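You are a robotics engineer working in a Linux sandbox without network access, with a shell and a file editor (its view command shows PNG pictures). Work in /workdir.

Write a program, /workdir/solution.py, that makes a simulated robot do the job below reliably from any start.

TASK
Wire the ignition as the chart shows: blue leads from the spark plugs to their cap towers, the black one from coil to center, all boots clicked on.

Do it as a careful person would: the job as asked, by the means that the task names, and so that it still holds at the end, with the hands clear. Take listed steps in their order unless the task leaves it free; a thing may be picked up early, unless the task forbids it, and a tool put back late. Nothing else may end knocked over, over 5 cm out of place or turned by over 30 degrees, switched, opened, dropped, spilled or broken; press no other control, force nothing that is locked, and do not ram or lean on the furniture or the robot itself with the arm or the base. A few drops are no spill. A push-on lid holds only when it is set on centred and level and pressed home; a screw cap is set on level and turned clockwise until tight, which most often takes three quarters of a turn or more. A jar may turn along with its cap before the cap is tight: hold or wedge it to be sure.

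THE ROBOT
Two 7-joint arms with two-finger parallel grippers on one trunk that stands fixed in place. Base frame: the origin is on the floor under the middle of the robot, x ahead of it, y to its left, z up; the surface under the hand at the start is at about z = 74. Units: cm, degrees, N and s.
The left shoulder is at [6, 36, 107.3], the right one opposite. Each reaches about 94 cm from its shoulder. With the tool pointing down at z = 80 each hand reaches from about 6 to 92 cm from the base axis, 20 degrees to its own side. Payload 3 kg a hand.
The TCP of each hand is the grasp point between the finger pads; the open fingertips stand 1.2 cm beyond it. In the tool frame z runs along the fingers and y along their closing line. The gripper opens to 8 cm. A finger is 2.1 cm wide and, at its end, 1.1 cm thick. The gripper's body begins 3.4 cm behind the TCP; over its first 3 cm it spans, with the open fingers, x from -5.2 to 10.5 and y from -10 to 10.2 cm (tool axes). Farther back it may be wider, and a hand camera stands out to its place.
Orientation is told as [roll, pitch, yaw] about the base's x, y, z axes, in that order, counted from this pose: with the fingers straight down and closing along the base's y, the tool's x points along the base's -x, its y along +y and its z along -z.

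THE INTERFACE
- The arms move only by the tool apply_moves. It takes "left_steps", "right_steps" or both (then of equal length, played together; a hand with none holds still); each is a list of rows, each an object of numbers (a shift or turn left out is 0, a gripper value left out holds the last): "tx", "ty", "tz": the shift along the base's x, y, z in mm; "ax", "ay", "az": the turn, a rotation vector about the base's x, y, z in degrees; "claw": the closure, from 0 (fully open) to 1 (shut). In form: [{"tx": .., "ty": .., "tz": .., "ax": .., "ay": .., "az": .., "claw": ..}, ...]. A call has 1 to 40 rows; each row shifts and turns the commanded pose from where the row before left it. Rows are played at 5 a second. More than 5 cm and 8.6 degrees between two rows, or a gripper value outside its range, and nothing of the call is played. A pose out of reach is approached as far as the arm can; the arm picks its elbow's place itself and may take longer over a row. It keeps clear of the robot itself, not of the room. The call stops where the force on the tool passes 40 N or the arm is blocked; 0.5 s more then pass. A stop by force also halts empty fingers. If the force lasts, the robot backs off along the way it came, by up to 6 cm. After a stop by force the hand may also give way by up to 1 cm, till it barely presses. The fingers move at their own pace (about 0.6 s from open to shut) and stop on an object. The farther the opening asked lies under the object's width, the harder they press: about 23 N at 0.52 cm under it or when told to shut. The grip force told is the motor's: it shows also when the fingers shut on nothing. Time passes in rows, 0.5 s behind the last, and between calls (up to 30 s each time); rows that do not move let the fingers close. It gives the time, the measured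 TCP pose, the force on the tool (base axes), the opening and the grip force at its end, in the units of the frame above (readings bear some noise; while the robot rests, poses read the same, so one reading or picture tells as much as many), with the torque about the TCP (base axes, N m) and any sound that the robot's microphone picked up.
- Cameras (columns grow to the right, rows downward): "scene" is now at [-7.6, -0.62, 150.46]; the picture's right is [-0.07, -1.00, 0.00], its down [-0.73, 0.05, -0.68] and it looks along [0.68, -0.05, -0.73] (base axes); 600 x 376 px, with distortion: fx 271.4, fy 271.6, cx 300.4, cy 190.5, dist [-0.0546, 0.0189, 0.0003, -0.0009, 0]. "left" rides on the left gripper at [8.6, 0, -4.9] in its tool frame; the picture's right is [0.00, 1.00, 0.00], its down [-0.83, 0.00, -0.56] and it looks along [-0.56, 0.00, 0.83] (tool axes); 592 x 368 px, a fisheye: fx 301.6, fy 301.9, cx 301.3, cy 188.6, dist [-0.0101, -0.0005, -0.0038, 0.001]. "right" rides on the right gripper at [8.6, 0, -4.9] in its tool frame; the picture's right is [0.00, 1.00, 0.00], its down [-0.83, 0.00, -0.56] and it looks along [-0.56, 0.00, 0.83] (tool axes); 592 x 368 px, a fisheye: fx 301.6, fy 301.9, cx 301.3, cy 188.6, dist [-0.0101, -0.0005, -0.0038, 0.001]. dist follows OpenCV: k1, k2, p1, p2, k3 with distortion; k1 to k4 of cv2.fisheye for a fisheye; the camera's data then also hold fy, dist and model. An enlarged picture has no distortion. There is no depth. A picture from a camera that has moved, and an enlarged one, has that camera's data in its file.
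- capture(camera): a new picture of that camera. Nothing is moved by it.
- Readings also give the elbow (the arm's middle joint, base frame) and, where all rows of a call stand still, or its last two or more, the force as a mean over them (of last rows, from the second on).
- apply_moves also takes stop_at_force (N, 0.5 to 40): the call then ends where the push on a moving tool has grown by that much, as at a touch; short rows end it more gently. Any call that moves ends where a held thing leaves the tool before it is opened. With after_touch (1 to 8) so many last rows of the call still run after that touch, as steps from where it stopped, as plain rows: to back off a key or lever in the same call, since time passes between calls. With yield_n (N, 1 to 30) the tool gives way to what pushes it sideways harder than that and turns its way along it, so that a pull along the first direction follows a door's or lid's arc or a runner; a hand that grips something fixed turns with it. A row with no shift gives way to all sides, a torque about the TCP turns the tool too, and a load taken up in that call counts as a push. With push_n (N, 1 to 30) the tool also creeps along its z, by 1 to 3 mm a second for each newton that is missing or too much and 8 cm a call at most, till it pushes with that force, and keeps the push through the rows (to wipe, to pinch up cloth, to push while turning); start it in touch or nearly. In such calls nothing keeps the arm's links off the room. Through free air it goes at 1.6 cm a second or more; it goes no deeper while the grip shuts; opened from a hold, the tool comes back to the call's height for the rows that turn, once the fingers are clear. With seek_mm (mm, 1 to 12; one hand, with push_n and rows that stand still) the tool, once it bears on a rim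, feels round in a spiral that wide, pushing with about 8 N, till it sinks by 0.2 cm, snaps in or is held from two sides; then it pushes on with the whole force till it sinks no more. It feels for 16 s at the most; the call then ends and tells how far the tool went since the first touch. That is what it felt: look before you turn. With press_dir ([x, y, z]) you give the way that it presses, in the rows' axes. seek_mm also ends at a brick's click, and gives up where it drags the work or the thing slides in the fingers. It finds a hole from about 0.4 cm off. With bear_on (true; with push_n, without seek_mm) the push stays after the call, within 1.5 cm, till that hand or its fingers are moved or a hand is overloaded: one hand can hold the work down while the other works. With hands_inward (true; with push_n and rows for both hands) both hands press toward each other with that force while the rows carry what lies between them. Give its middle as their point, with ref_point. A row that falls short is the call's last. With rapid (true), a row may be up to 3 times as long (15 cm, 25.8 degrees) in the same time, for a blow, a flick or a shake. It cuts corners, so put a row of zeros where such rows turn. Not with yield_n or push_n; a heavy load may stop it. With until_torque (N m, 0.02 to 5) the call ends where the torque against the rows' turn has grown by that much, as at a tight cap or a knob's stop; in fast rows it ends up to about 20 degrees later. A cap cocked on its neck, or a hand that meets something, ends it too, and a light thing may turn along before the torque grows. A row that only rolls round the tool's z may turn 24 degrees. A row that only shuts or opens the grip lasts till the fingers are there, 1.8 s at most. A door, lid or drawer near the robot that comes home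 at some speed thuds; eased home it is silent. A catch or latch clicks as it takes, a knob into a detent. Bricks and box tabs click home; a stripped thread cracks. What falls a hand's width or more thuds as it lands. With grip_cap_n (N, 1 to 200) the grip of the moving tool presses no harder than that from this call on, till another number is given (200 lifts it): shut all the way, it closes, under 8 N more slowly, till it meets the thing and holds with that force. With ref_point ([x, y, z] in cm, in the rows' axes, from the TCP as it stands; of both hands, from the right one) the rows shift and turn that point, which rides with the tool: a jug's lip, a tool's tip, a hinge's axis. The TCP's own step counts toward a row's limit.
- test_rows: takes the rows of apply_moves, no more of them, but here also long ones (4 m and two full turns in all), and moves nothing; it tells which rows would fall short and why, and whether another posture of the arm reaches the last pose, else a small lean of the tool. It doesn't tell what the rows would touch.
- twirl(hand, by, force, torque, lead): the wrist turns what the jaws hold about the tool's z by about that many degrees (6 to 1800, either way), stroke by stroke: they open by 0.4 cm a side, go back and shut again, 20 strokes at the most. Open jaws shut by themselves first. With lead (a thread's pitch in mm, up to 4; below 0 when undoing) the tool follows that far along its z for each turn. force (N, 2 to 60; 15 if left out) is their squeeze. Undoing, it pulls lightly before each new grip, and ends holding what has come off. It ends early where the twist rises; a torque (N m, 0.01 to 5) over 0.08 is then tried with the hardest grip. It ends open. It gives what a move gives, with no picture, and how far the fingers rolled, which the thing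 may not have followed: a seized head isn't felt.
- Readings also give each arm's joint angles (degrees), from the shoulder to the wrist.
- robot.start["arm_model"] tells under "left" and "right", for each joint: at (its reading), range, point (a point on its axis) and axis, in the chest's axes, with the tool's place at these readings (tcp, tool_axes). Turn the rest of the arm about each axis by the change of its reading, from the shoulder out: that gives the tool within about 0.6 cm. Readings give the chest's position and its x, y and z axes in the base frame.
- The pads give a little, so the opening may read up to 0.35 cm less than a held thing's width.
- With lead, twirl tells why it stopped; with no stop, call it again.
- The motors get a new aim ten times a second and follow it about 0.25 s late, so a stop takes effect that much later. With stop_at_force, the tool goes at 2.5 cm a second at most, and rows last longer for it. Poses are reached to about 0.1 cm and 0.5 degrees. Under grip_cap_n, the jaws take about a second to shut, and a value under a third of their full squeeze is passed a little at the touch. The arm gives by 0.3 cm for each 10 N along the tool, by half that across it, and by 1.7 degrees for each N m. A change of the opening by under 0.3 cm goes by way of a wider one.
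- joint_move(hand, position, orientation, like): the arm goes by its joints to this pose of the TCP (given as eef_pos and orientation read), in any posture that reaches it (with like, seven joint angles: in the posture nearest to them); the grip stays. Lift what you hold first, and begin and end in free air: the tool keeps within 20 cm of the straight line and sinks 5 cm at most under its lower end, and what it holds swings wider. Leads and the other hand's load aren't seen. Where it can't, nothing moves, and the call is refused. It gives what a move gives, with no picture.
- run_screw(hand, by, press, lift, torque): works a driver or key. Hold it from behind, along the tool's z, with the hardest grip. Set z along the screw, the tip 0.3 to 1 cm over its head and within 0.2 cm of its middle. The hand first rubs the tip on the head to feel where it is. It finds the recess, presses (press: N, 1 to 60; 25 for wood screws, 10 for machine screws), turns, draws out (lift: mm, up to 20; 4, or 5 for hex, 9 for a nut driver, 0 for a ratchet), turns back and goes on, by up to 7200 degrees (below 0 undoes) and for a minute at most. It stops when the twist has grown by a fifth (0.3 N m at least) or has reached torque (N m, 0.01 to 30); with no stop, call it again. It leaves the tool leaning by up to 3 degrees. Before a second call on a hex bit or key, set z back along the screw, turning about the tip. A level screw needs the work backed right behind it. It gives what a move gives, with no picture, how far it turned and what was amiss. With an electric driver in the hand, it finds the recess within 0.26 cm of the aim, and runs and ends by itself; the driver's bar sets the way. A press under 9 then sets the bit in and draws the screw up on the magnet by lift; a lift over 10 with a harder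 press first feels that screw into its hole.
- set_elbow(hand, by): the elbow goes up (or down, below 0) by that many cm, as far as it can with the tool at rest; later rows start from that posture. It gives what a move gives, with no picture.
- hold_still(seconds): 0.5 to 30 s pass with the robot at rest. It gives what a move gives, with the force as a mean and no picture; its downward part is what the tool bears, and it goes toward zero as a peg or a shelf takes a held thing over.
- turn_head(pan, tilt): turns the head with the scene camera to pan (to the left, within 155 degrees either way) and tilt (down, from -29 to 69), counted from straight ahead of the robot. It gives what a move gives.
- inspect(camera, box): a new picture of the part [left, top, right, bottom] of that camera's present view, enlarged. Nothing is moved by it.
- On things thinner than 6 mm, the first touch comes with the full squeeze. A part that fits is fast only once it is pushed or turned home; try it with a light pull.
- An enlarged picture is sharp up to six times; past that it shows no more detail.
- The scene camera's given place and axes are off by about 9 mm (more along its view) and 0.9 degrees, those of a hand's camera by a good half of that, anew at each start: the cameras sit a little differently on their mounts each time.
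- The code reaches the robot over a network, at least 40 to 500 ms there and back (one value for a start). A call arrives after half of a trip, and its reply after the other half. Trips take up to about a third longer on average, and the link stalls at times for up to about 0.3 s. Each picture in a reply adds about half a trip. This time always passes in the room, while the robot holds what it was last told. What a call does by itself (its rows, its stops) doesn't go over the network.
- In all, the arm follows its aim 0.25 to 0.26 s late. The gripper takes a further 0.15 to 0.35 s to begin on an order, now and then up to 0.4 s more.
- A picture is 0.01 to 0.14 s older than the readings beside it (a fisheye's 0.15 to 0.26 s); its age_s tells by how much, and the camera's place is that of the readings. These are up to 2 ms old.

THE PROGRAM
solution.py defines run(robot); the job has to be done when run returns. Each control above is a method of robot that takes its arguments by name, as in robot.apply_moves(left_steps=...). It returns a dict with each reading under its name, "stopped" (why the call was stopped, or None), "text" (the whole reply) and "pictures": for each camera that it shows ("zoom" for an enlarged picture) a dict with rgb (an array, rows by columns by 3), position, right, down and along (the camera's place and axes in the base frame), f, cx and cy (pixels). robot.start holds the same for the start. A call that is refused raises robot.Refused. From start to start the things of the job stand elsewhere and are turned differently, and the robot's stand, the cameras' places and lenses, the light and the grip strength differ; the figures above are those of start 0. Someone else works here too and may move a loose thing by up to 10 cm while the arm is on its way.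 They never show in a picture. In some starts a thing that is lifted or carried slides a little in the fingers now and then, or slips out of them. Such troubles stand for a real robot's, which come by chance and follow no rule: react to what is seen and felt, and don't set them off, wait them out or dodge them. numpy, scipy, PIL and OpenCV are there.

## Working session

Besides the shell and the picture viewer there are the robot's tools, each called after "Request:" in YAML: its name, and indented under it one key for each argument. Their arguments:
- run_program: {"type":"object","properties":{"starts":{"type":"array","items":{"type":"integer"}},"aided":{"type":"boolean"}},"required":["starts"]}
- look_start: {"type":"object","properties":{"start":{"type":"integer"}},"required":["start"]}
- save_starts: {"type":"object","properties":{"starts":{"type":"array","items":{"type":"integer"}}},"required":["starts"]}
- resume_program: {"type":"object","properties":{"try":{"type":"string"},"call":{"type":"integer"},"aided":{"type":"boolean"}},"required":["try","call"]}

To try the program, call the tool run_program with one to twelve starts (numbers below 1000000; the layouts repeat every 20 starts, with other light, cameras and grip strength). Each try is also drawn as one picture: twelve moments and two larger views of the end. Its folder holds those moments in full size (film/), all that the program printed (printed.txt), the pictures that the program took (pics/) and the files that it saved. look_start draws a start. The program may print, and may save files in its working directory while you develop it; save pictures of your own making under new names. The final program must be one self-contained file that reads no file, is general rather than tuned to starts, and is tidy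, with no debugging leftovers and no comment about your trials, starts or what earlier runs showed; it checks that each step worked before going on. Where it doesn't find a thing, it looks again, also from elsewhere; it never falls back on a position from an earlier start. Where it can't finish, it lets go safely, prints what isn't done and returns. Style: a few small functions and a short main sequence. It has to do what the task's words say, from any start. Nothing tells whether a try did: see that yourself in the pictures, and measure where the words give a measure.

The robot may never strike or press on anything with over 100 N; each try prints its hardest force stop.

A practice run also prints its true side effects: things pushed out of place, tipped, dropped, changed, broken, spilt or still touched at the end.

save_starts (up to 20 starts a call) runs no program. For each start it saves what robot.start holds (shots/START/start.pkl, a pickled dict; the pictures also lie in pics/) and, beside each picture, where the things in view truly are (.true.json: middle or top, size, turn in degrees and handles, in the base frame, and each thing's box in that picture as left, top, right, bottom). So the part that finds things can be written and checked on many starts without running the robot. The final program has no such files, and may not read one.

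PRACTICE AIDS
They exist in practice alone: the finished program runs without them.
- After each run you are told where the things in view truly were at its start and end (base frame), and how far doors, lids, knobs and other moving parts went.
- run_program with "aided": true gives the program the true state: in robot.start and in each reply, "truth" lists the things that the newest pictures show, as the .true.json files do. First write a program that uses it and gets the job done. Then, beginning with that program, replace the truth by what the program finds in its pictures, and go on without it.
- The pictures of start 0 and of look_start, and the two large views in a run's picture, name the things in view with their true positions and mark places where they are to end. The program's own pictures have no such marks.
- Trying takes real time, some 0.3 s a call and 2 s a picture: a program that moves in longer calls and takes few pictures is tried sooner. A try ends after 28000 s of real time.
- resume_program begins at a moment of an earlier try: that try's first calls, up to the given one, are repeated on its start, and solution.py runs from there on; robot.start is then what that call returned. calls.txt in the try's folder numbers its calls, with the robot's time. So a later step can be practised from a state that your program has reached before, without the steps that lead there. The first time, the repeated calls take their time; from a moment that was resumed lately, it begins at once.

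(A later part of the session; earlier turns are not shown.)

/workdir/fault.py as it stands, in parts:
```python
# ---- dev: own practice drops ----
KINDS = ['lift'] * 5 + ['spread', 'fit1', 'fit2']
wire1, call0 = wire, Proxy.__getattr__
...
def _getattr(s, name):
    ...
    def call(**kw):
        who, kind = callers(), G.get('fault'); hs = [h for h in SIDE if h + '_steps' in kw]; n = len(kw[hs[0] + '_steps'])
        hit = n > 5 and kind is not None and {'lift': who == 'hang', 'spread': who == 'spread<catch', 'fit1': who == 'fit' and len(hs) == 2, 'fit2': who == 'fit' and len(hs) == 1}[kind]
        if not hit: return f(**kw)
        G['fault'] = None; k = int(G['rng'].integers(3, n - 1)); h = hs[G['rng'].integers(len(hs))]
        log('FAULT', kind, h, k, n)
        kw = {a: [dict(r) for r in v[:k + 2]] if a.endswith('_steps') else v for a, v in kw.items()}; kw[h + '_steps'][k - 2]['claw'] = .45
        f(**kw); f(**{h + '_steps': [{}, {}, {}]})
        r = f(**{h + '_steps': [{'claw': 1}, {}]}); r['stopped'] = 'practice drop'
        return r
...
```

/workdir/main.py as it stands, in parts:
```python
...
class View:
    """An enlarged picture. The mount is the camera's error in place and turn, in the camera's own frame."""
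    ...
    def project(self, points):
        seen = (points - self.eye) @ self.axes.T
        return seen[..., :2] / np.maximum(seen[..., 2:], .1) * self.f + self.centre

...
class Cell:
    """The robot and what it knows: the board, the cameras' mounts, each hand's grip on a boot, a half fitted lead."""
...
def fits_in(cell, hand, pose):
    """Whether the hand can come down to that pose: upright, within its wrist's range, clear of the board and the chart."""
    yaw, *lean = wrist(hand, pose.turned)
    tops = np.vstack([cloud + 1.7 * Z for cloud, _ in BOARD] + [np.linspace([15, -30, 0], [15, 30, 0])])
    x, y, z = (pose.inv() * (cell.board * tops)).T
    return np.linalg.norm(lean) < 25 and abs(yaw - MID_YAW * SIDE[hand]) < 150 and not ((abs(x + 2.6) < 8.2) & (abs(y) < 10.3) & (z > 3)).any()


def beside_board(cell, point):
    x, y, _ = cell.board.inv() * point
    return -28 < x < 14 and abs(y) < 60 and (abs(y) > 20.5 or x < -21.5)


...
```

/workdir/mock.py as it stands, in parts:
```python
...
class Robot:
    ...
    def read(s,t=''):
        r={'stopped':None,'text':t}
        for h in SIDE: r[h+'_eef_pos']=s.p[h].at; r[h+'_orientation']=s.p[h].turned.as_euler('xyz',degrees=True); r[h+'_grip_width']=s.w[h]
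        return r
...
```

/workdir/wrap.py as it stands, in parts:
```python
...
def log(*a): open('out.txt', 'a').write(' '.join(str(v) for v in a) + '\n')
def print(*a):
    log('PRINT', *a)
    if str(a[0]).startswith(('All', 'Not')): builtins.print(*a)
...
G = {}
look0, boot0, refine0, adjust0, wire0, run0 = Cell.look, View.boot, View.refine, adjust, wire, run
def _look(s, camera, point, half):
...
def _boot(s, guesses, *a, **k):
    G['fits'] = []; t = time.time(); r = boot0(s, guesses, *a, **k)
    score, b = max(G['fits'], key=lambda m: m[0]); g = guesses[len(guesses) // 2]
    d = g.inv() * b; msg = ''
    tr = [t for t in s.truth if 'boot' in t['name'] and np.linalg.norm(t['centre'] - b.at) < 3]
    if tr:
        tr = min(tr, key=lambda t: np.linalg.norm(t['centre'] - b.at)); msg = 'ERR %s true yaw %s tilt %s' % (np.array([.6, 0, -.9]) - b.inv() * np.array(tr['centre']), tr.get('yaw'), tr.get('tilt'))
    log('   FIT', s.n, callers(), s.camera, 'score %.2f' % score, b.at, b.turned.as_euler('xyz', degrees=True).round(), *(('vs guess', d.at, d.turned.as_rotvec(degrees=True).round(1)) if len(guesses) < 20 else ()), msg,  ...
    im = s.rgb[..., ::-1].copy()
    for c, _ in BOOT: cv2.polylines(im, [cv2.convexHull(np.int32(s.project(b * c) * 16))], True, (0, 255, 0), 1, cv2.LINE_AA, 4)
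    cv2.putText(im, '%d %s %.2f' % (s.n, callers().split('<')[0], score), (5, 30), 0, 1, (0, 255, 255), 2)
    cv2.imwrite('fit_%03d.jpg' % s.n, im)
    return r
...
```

```bash
cd /workdir && python3 - <<'E'
s=open('wrap.py').read()
s=s.replace("score, b = max(G['fits'], key=lambda m: m[0]); g =","score, b = max(G['fits'], key=lambda m: m[0], default=(0, guesses[0])); g =").replace("if len(guesses) < 20 else","if len(guesses) < 40 else")
s=s.replace("Cell.look, View.boot,","""cables0 = View.cables
def _cables(s, colour, middle):
    ps = list(cables0(s, colour, middle)); im = s.rgb[..., ::-1].copy()
    for p in ps:
        ok = beside_board(s.cell, p.at) and fits_in(s.cell, s.camera, p)
        cv2.line(im, *[tuple(np.int32(s.project(p * (k * Y))).tolist()) for k in (0, 1)], (0, 255, 0) if ok else (0, 0, 255), 2)
    cv2.imwrite('cab_%03d.jpg' % s.n, im); log('   CABLES', s.n, s.camera, len(ps)); return ps
View.cables = _cables
Cell.look, View.boot,""")
open('wrap.py','w').write(s)
s=open('fault.py').read()
s=s.replace("who == 'hang',","who == 'hang<catch',").replace("['lift'] * 5 +","['lift'] * 9 +")
open('fault.py','w').write(s)
E
(cat main.py wrap.py fault.py; echo "SALT = 0") > solution.py; python3 -c "import solution"
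```

```text
Traceback (most recent call last):
  File "<string>", line 1, in <module>
    import solution
  File "/workdir/solution.py", line 700, in <module>
    look0, boot0, refine0, adjust0, wire0, run0 = cables0 = View.cables
    ^^^^^^^^^^^^^^^^^^^^^^^^^^^^^^^^^^^^^^^^^^^
TypeError: cannot unpack non-iterable function object
```

Request:
run_program:
  starts: [0,1,2,3,4,5,6,8,9,10]
  aided: true

```text
start 0: the program crashed; ended at 0 s after 0 calls; force stops 0; side effects: none; picture: runs/019_start0/film.png
truly, at the start (base frame, cm): blue spark lead middle [64.0, 16.5, 75.6]; blue lead boot middle [80.4, 16.5, 76.3], turned -180.0 degrees; blue lead boot middle [47.6, 16.5, 76.3], turned 0.0 degrees; blue spark lead middle [64.0, 21.3, 75.6]; blue lead boot middle [80.4, 21.3, 76.3], turned -180.0 degrees; blue lead boot middle [47.6, 21.3, 76.3], turned 0.0 degrees; blue spark lead middle [64.0, 26.1, 75.6]; blue lead boot middle [80.4, 26.1, 76.3], turned -180.0 degrees; blue lead boot middle [47.6, 26.1, 76.3], turned 0.0 degrees; blue spark lead middle [64.0, 30.9, 75.6]; blue lead boot middle [80.4, 30.9, 76.3], turned -180.0 degrees; blue lead boot middle [47.6, 30.9, 76.3], turned 0.0 degrees; blue spark lead middle [64.0, -33.8, 75.6]; blue lead boot middle [80.4, -33.8, 76.3], turned -180.0 degrees; blue lead boot middle [47.6, -33.8, 76.3], turned 0.0 degrees; blue spark lead middle [64.0, -38.6, 75.6]
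truly, at the end (base frame, cm): blue spark lead middle [64.0, 16.5, 75.6]; blue lead boot middle [80.4, 16.5, 76.3], turned -180.0 degrees; blue lead boot middle [47.6, 16.5, 76.3], turned 0.0 degrees; blue spark lead middle [64.0, 21.3, 75.6]; blue lead boot middle [80.4, 21.3, 76.3], turned -180.0 degrees; blue lead boot middle [47.6, 21.3, 76.3], turned 0.0 degrees; blue spark lead middle [64.0, 26.1, 75.6]; blue lead boot middle [80.4, 26.1, 76.3], turned -180.0 degrees; blue lead boot middle [47.6, 26.1, 76.3], turned 0.0 degrees; blue spark lead middle [64.0, 30.9, 75.6]; blue lead boot middle [80.4, 30.9, 76.3], turned -180.0 degrees; blue lead boot middle [47.6, 30.9, 76.3], turned 0.0 degrees; blue spark lead middle [64.0, -33.8, 75.6]; blue lead boot middle [80.4, -33.8, 76.3], turned -180.0 degrees; blue lead boot middle [47.6, -33.8, 76.3], turned 0.0 degrees; blue spark lead middle [64.0, -38.6, 75.6]
Traceback (most recent call last):
  File "solution.py", line 700, in <module>
    look0, boot0, refine0, adjust0, wire0, run0 = cables0 = View.cables
    ^^^^^^^^^^^^^^^^^^^^^^^^^^^^^^^^^^^^^^^^^^^
TypeError: cannot unpack non-iterable function object

start 1: the program crashed; ended at 0 s after 0 calls; force stops 0; side effects: none; picture: runs/019_start1/film.png
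truly, at the start (base frame, cm): blue spark lead middle [64.0, 16.5, 75.6]; blue lead boot middle [80.4, 16.5, 76.3], turned 180.0 degrees; blue lead boot middle [47.6, 16.5, 76.3], turned 0.0 degrees; blue spark lead middle [64.0, 21.3, 75.6]; blue lead boot middle [80.4, 21.3, 76.3], turned 180.0 degrees; blue lead boot middle [47.6, 21.3, 76.3], turned 0.0 degrees; blue spark lead middle [64.0, 26.1, 75.6]; blue lead boot middle [80.4, 26.1, 76.3], turned 180.0 degrees; blue lead boot middle [47.6, 26.1, 76.3], turned 0.0 degrees; blue spark lead middle [64.0, 30.9, 75.6]; blue lead boot middle [80.4, 30.9, 76.3], turned 180.0 degrees; blue lead boot middle [47.6, 30.9, 76.3], turned 0.0 degrees; blue spark lead middle [64.0, -33.8, 75.6]; blue lead boot middle [80.4, -33.8, 76.3], turned 180.0 degrees; blue lead boot middle [47.6, -33.8, 76.3], turned 0.0 degrees; blue spark lead middle [64.0, -38.6, 75.6]
truly, at the end (base frame, cm): blue spark lead middle [64.0, 16.5, 75.6]; blue lead boot middle [80.4, 16.5, 76.3], turned 180.0 degrees; blue lead boot middle [47.6, 16.5, 76.3], turned 0.0 degrees; blue spark lead middle [64.0, 21.3, 75.6]; blue lead boot middle [80.4, 21.3, 76.3], turned 180.0 degrees; blue lead boot middle [47.6, 21.3, 76.3], turned 0.0 degrees; blue spark lead middle [64.0, 26.1, 75.6]; blue lead boot middle [80.4, 26.1, 76.3], turned 180.0 degrees; blue lead boot middle [47.6, 26.1, 76.3], turned 0.0 degrees; blue spark lead middle [64.0, 30.9, 75.6]; blue lead boot middle [80.4, 30.9, 76.3], turned 180.0 degrees; blue lead boot middle [47.6, 30.9, 76.3], turned 0.0 degrees; blue spark lead middle [64.0, -33.8, 75.6]; blue lead boot middle [80.4, -33.8, 76.3], turned 180.0 degrees; blue lead boot middle [47.6, -33.8, 76.3], turned 0.0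 degrees; blue spark lead middle [64.0, -38.6, 75.6]
Traceback (most recent call last):
  File "solution.py", line 700, in <module>
    look0, boot0, refine0, adjust0, wire0, run0 = cables0 = View.cables
    ^^^^^^^^^^^^^^^^^^^^^^^^^^^^^^^^^^^^^^^^^^^
TypeError: cannot unpack non-iterable function object

start 2: the program crashed; ended at 0 s after 0 calls; force stops 0; side effects: none; picture: runs/019_start2/film.png
truly, at the start (base frame, cm): blue spark lead middle [64.0, 16.5, 75.6]; blue lead boot middle [80.4, 16.5, 76.3], turned 180.0 degrees; blue lead boot middle [47.6, 16.5, 76.3], turned 0.0 degrees; blue spark lead middle [64.0, 21.3, 75.6]; blue lead boot middle [80.4, 21.3, 76.3], turned 180.0 degrees; blue lead boot middle [47.6, 21.3, 76.3], turned 0.0 degrees; blue spark lead middle [64.0, 26.1, 75.6]; blue lead boot middle [80.4, 26.1, 76.3], turned 180.0 degrees; blue lead boot middle [47.6, 26.1, 76.3], turned 0.0 degrees; blue spark lead middle [64.0, 30.9, 75.6]; blue lead boot middle [80.4, 30.9, 76.3], turned 180.0 degrees; blue lead boot middle [47.6, 30.9, 76.3], turned 0.0 degrees; blue spark lead middle [64.0, -33.8, 75.6]; blue lead boot middle [80.4, -33.8, 76.3], turned 180.0 degrees; blue lead boot middle [47.6, -33.8, 76.3], turned 0.0 degrees; blue spark lead middle [64.0, -38.6, 75.6]
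truly, at the end (base frame, cm): blue spark lead middle [64.0, 16.5, 75.6]; blue lead boot middle [80.4, 16.5, 76.3], turned 180.0 degrees; blue lead boot middle [47.6, 16.5, 76.3], turned 0.0 degrees; blue spark lead middle [64.0, 21.3, 75.6]; blue lead boot middle [80.4, 21.3, 76.3], turned 180.0 degrees; blue lead boot middle [47.6, 21.3, 76.3], turned 0.0 degrees; blue spark lead middle [64.0, 26.1, 75.6]; blue lead boot middle [80.4, 26.1, 76.3], turned 180.0 degrees; blue lead boot middle [47.6, 26.1, 76.3], turned 0.0 degrees; blue spark lead middle [64.0, 30.9, 75.6]; blue lead boot middle [80.4, 30.9, 76.3], turned 180.0 degrees; blue lead boot middle [47.6, 30.9, 76.3], turned 0.0 degrees; blue spark lead middle [64.0, -33.8, 75.6]; blue lead boot middle [80.4, -33.8, 76.3], turned 180.0 degrees; blue lead boot middle [47.6, -33.8, 76.3], turned 0.0 degrees; blue spark lead middle [64.0, -38.6, 75.6]
Traceback (most recent call last):
  File "solution.py", line 700, in <module>
    look0, boot0, refine0, adjust0, wire0, run0 = cables0 = View.cables
    ^^^^^^^^^^^^^^^^^^^^^^^^^^^^^^^^^^^^^^^^^^^
TypeError: cannot unpack non-iterable function object

start 3: the program crashed; ended at 0 s after 0 calls; force stops 0; side effects: none; picture: runs/019_start3/film.png
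truly, at the start (base frame, cm): blue spark lead middle [64.0, 16.5, 75.6]; blue lead boot middle [80.4, 16.5, 76.3], turned 180.0 degrees; blue lead boot middle [47.6, 16.5, 76.3], turned 0.0 degrees; blue spark lead middle [64.0, 21.3, 75.6]; blue lead boot middle [80.4, 21.3, 76.3], turned 180.0 degrees; blue lead boot middle [47.6, 21.3, 76.3], turned 0.0 degrees; blue spark lead middle [64.0, 26.1, 75.6]; blue lead boot middle [80.4, 26.1, 76.3], turned 180.0 degrees; blue lead boot middle [47.6, 26.1, 76.3], turned 0.0 degrees; blue spark lead middle [64.0, 30.9, 75.6]; blue lead boot middle [80.4, 30.9, 76.3], turned 180.0 degrees; blue lead boot middle [47.6, 30.9, 76.3], turned 0.0 degrees; blue spark lead middle [64.0, -33.8, 75.6]; blue lead boot middle [80.4, -33.8, 76.3], turned 180.0 degrees; blue lead boot middle [47.6, -33.8, 76.3], turned 0.0 degrees; blue spark lead middle [64.0, -38.6, 75.6]
truly, at the end (base frame, cm): blue spark lead middle [64.0, 16.5, 75.6]; blue lead boot middle [80.4, 16.5, 76.3], turned 180.0 degrees; blue lead boot middle [47.6, 16.5, 76.3], turned 0.0 degrees; blue spark lead middle [64.0, 21.3, 75.6]; blue lead boot middle [80.4, 21.3, 76.3], turned 180.0 degrees; blue lead boot middle [47.6, 21.3, 76.3], turned 0.0 degrees; blue spark lead middle [64.0, 26.1, 75.6]; blue lead boot middle [80.4, 26.1, 76.3], turned 180.0 degrees; blue lead boot middle [47.6, 26.1, 76.3], turned 0.0 degrees; blue spark lead middle [64.0, 30.9, 75.6]; blue lead boot middle [80.4, 30.9, 76.3], turned 180.0 degrees; blue lead boot middle [47.6, 30.9, 76.3], turned 0.0 degrees; blue spark lead middle [64.0, -33.8, 75.6]; blue lead boot middle [80.4, -33.8, 76.3], turned 180.0 degrees; blue lead boot middle [47.6, -33.8, 76.3], turned 0.0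 degrees; blue spark lead middle [64.0, -38.6, 75.6]
Traceback (most recent call last):
  File "solution.py", line 700, in <module>
    look0, boot0, refine0, adjust0, wire0, run0 = cables0 = View.cables
    ^^^^^^^^^^^^^^^^^^^^^^^^^^^^^^^^^^^^^^^^^^^
TypeError: cannot unpack non-iterable function object

start 4: the program crashed; ended at 0 s after 0 calls; force stops 0; side effects: none; picture: runs/019_start4/film.png
truly, at the start (base frame, cm): blue spark lead middle [64.0, 16.5, 75.6]; blue lead boot middle [80.4, 16.5, 76.3], turned 180.0 degrees; blue lead boot middle [47.6, 16.5, 76.3], turned 0.0 degrees; blue spark lead middle [64.0, 21.3, 75.6]; blue lead boot middle [80.4, 21.3, 76.3], turned 180.0 degrees; blue lead boot middle [47.6, 21.3, 76.3], turned 0.0 degrees; blue spark lead middle [64.0, 26.1, 75.6]; blue lead boot middle [80.4, 26.1, 76.3], turned 180.0 degrees; blue lead boot middle [47.6, 26.1, 76.3], turned 0.0 degrees; blue spark lead middle [64.0, 30.9, 75.6]; blue lead boot middle [80.4, 30.9, 76.3], turned 180.0 degrees; blue lead boot middle [47.6, 30.9, 76.3], turned 0.0 degrees; blue spark lead middle [64.0, -33.8, 75.6]; blue lead boot middle [80.4, -33.8, 76.3], turned 180.0 degrees; blue lead boot middle [47.6, -33.8, 76.3], turned 0.0 degrees; blue spark lead middle [64.0, -38.6, 75.6]
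truly, at the end (base frame, cm): blue spark lead middle [64.0, 16.5, 75.6]; blue lead boot middle [80.4, 16.5, 76.3], turned 180.0 degrees; blue lead boot middle [47.6, 16.5, 76.3], turned 0.0 degrees; blue spark lead middle [64.0, 21.3, 75.6]; blue lead boot middle [80.4, 21.3, 76.3], turned 180.0 degrees; blue lead boot middle [47.6, 21.3, 76.3], turned 0.0 degrees; blue spark lead middle [64.0, 26.1, 75.6]; blue lead boot middle [80.4, 26.1, 76.3], turned 180.0 degrees; blue lead boot middle [47.6, 26.1, 76.3], turned 0.0 degrees; blue spark lead middle [64.0, 30.9, 75.6]; blue lead boot middle [80.4, 30.9, 76.3], turned 180.0 degrees; blue lead boot middle [47.6, 30.9, 76.3], turned 0.0 degrees; blue spark lead middle [64.0, -33.8, 75.6]; blue lead boot middle [80.4, -33.8, 76.3], turned 180.0 degrees; blue lead boot middle [47.6, -33.8, 76.3], turned 0.0 degrees; blue spark lead middle [64.0, -38.6, 75.6]
Traceback (most recent call last):
  File "solution.py", line 700, in <module>
    look0, boot0, refine0, adjust0, wire0, run0 = cables0 = View.cables
    ^^^^^^^^^^^^^^^^^^^^^^^^^^^^^^^^^^^^^^^^^^^
TypeError: cannot unpack non-iterable function object

start 5: the program crashed; ended at 0 s after 0 calls; force stops 0; side effects: none; picture: runs/019_start5/film.png
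truly, at the start (base frame, cm): blue spark lead middle [64.0, 16.5, 75.6]; blue lead boot middle [80.4, 16.5, 76.3], turned 180.0 degrees; blue lead boot middle [47.6, 16.5, 76.3], turned 0.0 degrees; blue spark lead middle [64.0, 21.3, 75.6]; blue lead boot middle [80.4, 21.3, 76.3], turned 180.0 degrees; blue lead boot middle [47.6, 21.3, 76.3], turned 0.0 degrees; blue spark lead middle [64.0, 26.1, 75.6]; blue lead boot middle [80.4, 26.1, 76.3], turned 180.0 degrees; blue lead boot middle [47.6, 26.1, 76.3], turned 0.0 degrees; blue spark lead middle [64.0, 30.9, 75.6]; blue lead boot middle [80.4, 30.9, 76.3], turned 180.0 degrees; blue lead boot middle [47.6, 30.9, 76.3], turned 0.0 degrees; blue spark lead middle [64.0, -33.8, 75.6]; blue lead boot middle [80.4, -33.8, 76.3], turned 180.0 degrees; blue lead boot middle [47.6, -33.8, 76.3], turned 0.0 degrees; blue spark lead middle [64.0, -38.6, 75.6]
truly, at the end (base frame, cm): blue spark lead middle [64.0, 16.5, 75.6]; blue lead boot middle [80.4, 16.5, 76.3], turned 180.0 degrees; blue lead boot middle [47.6, 16.5, 76.3], turned 0.0 degrees; blue spark lead middle [64.0, 21.3, 75.6]; blue lead boot middle [80.4, 21.3, 76.3], turned 180.0 degrees; blue lead boot middle [47.6, 21.3, 76.3], turned 0.0 degrees; blue spark lead middle [64.0, 26.1, 75.6]; blue lead boot middle [80.4, 26.1, 76.3], turned 180.0 degrees; blue lead boot middle [47.6, 26.1, 76.3], turned 0.0 degrees; blue spark lead middle [64.0, 30.9, 75.6]; blue lead boot middle [80.4, 30.9, 76.3], turned 180.0 degrees; blue lead boot middle [47.6, 30.9, 76.3], turned 0.0 degrees; blue spark lead middle [64.0, -33.8, 75.6]; blue lead boot middle [80.4, -33.8, 76.3], turned 180.0 degrees; blue lead boot middle [47.6, -33.8, 76.3], turned 0.0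 degrees; blue spark lead middle [64.0, -38.6, 75.6]
Traceback (most recent call last):
  File "solution.py", line 700, in <module>
    look0, boot0, refine0, adjust0, wire0, run0 = cables0 = View.cables
    ^^^^^^^^^^^^^^^^^^^^^^^^^^^^^^^^^^^^^^^^^^^
TypeError: cannot unpack non-iterable function object

start 6: the program crashed; ended at 0 s after 0 calls; force stops 0; side effects: none; picture: runs/019_start6/film.png
truly, at the start (base frame, cm): blue spark lead middle [64.0, 16.5, 75.6]; blue lead boot middle [80.4, 16.5, 76.3], turned -180.0 degrees; blue lead boot middle [47.6, 16.5, 76.3], turned 0.0 degrees; blue spark lead middle [64.0, 21.3, 75.6]; blue lead boot middle [80.4, 21.3, 76.3], turned -180.0 degrees; blue lead boot middle [47.6, 21.3, 76.3], turned 0.0 degrees; blue spark lead middle [64.0, 26.1, 75.6]; blue lead boot middle [80.4, 26.1, 76.3], turned -180.0 degrees; blue lead boot middle [47.6, 26.1, 76.3], turned 0.0 degrees; blue spark lead middle [64.0, 30.9, 75.6]; blue lead boot middle [80.4, 30.9, 76.3], turned -180.0 degrees; blue lead boot middle [47.6, 30.9, 76.3], turned 0.0 degrees; blue spark lead middle [64.0, -33.8, 75.6]; blue lead boot middle [80.4, -33.8, 76.3], turned -180.0 degrees; blue lead boot middle [47.6, -33.8, 76.3], turned 0.0 degrees; blue spark lead middle [64.0, -38.6, 75.6]
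truly, at the end (base frame, cm): blue spark lead middle [64.0, 16.5, 75.6]; blue lead boot middle [80.4, 16.5, 76.3], turned -180.0 degrees; blue lead boot middle [47.6, 16.5, 76.3], turned 0.0 degrees; blue spark lead middle [64.0, 21.3, 75.6]; blue lead boot middle [80.4, 21.3, 76.3], turned -180.0 degrees; blue lead boot middle [47.6, 21.3, 76.3], turned 0.0 degrees; blue spark lead middle [64.0, 26.1, 75.6]; blue lead boot middle [80.4, 26.1, 76.3], turned -180.0 degrees; blue lead boot middle [47.6, 26.1, 76.3], turned 0.0 degrees; blue spark lead middle [64.0, 30.9, 75.6]; blue lead boot middle [80.4, 30.9, 76.3], turned -180.0 degrees; blue lead boot middle [47.6, 30.9, 76.3], turned 0.0 degrees; blue spark lead middle [64.0, -33.8, 75.6]; blue lead boot middle [80.4, -33.8, 76.3], turned -180.0 degrees; blue lead boot middle [47.6, -33.8, 76.3], turned 0.0 degrees; blue spark lead middle [64.0, -38.6, 75.6]
Traceback (most recent call last):
  File "solution.py", line 700, in <module>
    look0, boot0, refine0, adjust0, wire0, run0 = cables0 = View.cables
    ^^^^^^^^^^^^^^^^^^^^^^^^^^^^^^^^^^^^^^^^^^^
TypeError: cannot unpack non-iterable function object

start 8: the program crashed; ended at 0 s after 0 calls; force stops 0; side effects: none; picture: runs/019_start8/film.png
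truly, at the start (base frame, cm): blue spark lead middle [64.0, 16.5, 75.6]; blue lead boot middle [80.4, 16.5, 76.3], turned 180.0 degrees; blue lead boot middle [47.6, 16.5, 76.3], turned 0.0 degrees; blue spark lead middle [64.0, 21.3, 75.6]; blue lead boot middle [80.4, 21.3, 76.3], turned 180.0 degrees; blue lead boot middle [47.6, 21.3, 76.3], turned 0.0 degrees; blue spark lead middle [64.0, 26.1, 75.6]; blue lead boot middle [80.4, 26.1, 76.3], turned 180.0 degrees; blue lead boot middle [47.6, 26.1, 76.3], turned 0.0 degrees; blue spark lead middle [64.0, 30.9, 75.6]; blue lead boot middle [80.4, 30.9, 76.3], turned 180.0 degrees; blue lead boot middle [47.6, 30.9, 76.3], turned 0.0 degrees; blue spark lead middle [64.0, -33.8, 75.6]; blue lead boot middle [80.4, -33.8, 76.3], turned 180.0 degrees; blue lead boot middle [47.6, -33.8, 76.3], turned 0.0 degrees; blue spark lead middle [64.0, -38.6, 75.6]
truly, at the end (base frame, cm): blue spark lead middle [64.0, 16.5, 75.6]; blue lead boot middle [80.4, 16.5, 76.3], turned 180.0 degrees; blue lead boot middle [47.6, 16.5, 76.3], turned 0.0 degrees; blue spark lead middle [64.0, 21.3, 75.6]; blue lead boot middle [80.4, 21.3, 76.3], turned 180.0 degrees; blue lead boot middle [47.6, 21.3, 76.3], turned 0.0 degrees; blue spark lead middle [64.0, 26.1, 75.6]; blue lead boot middle [80.4, 26.1, 76.3], turned 180.0 degrees; blue lead boot middle [47.6, 26.1, 76.3], turned 0.0 degrees; blue spark lead middle [64.0, 30.9, 75.6]; blue lead boot middle [80.4, 30.9, 76.3], turned 180.0 degrees; blue lead boot middle [47.6, 30.9, 76.3], turned 0.0 degrees; blue spark lead middle [64.0, -33.8, 75.6]; blue lead boot middle [80.4, -33.8, 76.3], turned 180.0 degrees; blue lead boot middle [47.6, -33.8, 76.3], turned 0.0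 degrees; blue spark lead middle [64.0, -38.6, 75.6]
Traceback (most recent call last):
  File "solution.py", line 700, in <module>
    look0, boot0, refine0, adjust0, wire0, run0 = cables0 = View.cables
    ^^^^^^^^^^^^^^^^^^^^^^^^^^^^^^^^^^^^^^^^^^^
TypeError: cannot unpack non-iterable function object

start 9: the program crashed; ended at 0 s after 0 calls; force stops 0; side effects: none; picture: runs/019_start9/film.png
truly, at the start (base frame, cm): blue spark lead middle [64.0, 16.5, 75.6]; blue lead boot middle [80.4, 16.5, 76.3], turned 180.0 degrees; blue lead boot middle [47.6, 16.5, 76.3], turned 0.0 degrees; blue spark lead middle [64.0, 21.3, 75.6]; blue lead boot middle [80.4, 21.3, 76.3], turned 180.0 degrees; blue lead boot middle [47.6, 21.3, 76.3], turned 0.0 degrees; blue spark lead middle [64.0, 26.1, 75.6]; blue lead boot middle [80.4, 26.1, 76.3], turned 180.0 degrees; blue lead boot middle [47.6, 26.1, 76.3], turned 0.0 degrees; blue spark lead middle [64.0, 30.9, 75.6]; blue lead boot middle [80.4, 30.9, 76.3], turned 180.0 degrees; blue lead boot middle [47.6, 30.9, 76.3], turned 0.0 degrees; blue spark lead middle [64.0, -33.8, 75.6]; blue lead boot middle [80.4, -33.8, 76.3], turned 180.0 degrees; blue lead boot middle [47.6, -33.8, 76.3], turned 0.0 degrees; blue spark lead middle [64.0, -38.6, 75.6]
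truly, at the end (base frame, cm): blue spark lead middle [64.0, 16.5, 75.6]; blue lead boot middle [80.4, 16.5, 76.3], turned 180.0 degrees; blue lead boot middle [47.6, 16.5, 76.3], turned 0.0 degrees; blue spark lead middle [64.0, 21.3, 75.6]; blue lead boot middle [80.4, 21.3, 76.3], turned 180.0 degrees; blue lead boot middle [47.6, 21.3, 76.3], turned 0.0 degrees; blue spark lead middle [64.0, 26.1, 75.6]; blue lead boot middle [80.4, 26.1, 76.3], turned 180.0 degrees; blue lead boot middle [47.6, 26.1, 76.3], turned 0.0 degrees; blue spark lead middle [64.0, 30.9, 75.6]; blue lead boot middle [80.4, 30.9, 76.3], turned 180.0 degrees; blue lead boot middle [47.6, 30.9, 76.3], turned 0.0 degrees; blue spark lead middle [64.0, -33.8, 75.6]; blue lead boot middle [80.4, -33.8, 76.3], turned 180.0 degrees; blue lead boot middle [47.6, -33.8, 76.3], turned 0.0 degrees; blue spark lead middle [64.0, -38.6, 75.6]
Traceback (most recent call last):
  File "solution.py", line 700, in <module>
    look0, boot0, refine0, adjust0, wire0, run0 = cables0 = View.cables
    ^^^^^^^^^^^^^^^^^^^^^^^^^^^^^^^^^^^^^^^^^^^
TypeError: cannot unpack non-iterable function object

start 10: the program crashed; ended at 0 s after 0 calls; force stops 0; side effects: none; picture: runs/019_start10/film.png
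truly, at the start (base frame, cm): blue spark lead middle [64.0, 16.5, 75.6]; blue lead boot middle [80.4, 16.5, 76.3], turned -180.0 degrees; blue lead boot middle [47.6, 16.5, 76.3], turned 0.0 degrees; blue spark lead middle [64.0, 21.3, 75.6]; blue lead boot middle [80.4, 21.3, 76.3], turned -180.0 degrees; blue lead boot middle [47.6, 21.3, 76.3], turned 0.0 degrees; blue spark lead middle [64.0, 26.1, 75.6]; blue lead boot middle [80.4, 26.1, 76.3], turned -180.0 degrees; blue lead boot middle [47.6, 26.1, 76.3], turned 0.0 degrees; blue spark lead middle [64.0, 30.9, 75.6]; blue lead boot middle [80.4, 30.9, 76.3], turned -180.0 degrees; blue lead boot middle [47.6, 30.9, 76.3], turned 0.0 degrees; blue spark lead middle [64.0, -33.8, 75.6]; blue lead boot middle [80.4, -33.8, 76.3], turned -180.0 degrees; blue lead boot middle [47.6, -33.8, 76.3], turned 0.0 degrees; blue spark lead middle [64.0, -38.6, 75.6]
truly, at the end (base frame, cm): blue spark lead middle [64.0, 16.5, 75.6]; blue lead boot middle [80.4, 16.5, 76.3], turned -180.0 degrees; blue lead boot middle [47.6, 16.5, 76.3], turned 0.0 degrees; blue spark lead middle [64.0, 21.3, 75.6]; blue lead boot middle [80.4, 21.3, 76.3], turned -180.0 degrees; blue lead boot middle [47.6, 21.3, 76.3], turned 0.0 degrees; blue spark lead middle [64.0, 26.1, 75.6]; blue lead boot middle [80.4, 26.1, 76.3], turned -180.0 degrees; blue lead boot middle [47.6, 26.1, 76.3], turned 0.0 degrees; blue spark lead middle [64.0, 30.9, 75.6]; blue lead boot middle [80.4, 30.9, 76.3], turned -180.0 degrees; blue lead boot middle [47.6, 30.9, 76.3], turned 0.0 degrees; blue spark lead middle [64.0, -33.8, 75.6]; blue lead boot middle [80.4, -33.8, 76.3], turned -180.0 degrees; blue lead boot middle [47.6, -33.8, 76.3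], turned 0.0 degrees; blue spark lead middle [64.0, -38.6, 75.6]
Traceback (most recent call last):
  File "solution.py", line 700, in <module>
    look0, boot0, refine0, adjust0, wire0, run0 = cables0 = View.cables
    ^^^^^^^^^^^^^^^^^^^^^^^^^^^^^^^^^^^^^^^^^^^
TypeError: cannot unpack non-iterable function object
```

```bash
cd /workdir && python3 - <<'E'
s=open('wrap.py').read()
a=s.index("cables0 = View.cables"); b=s.index("View.cables = _cables\n")+len("View.cables = _cables\n")
s=s[:a]+s[b:]
open('wrap.py','w').write(s)
E
grep -n "cables0\|^look0" wrap.py; (cat main.py wrap.py fault.py; echo "SALT = 0") > solution.py; python3 -c "import solution; print('ok')"; python3 -m pyflakes main.py 2>&1 | head
```

```text
29:look0, boot0, refine0, adjust0, wire0, run0 = Cell.look, View.boot, View.refine, adjust, wire, run
54:cables0 = View.cables
56:    ps = list(cables0(s, colour, middle)); im = s.rgb[..., ::-1].copy()
ok
python3.13: No module named pyflakes
```

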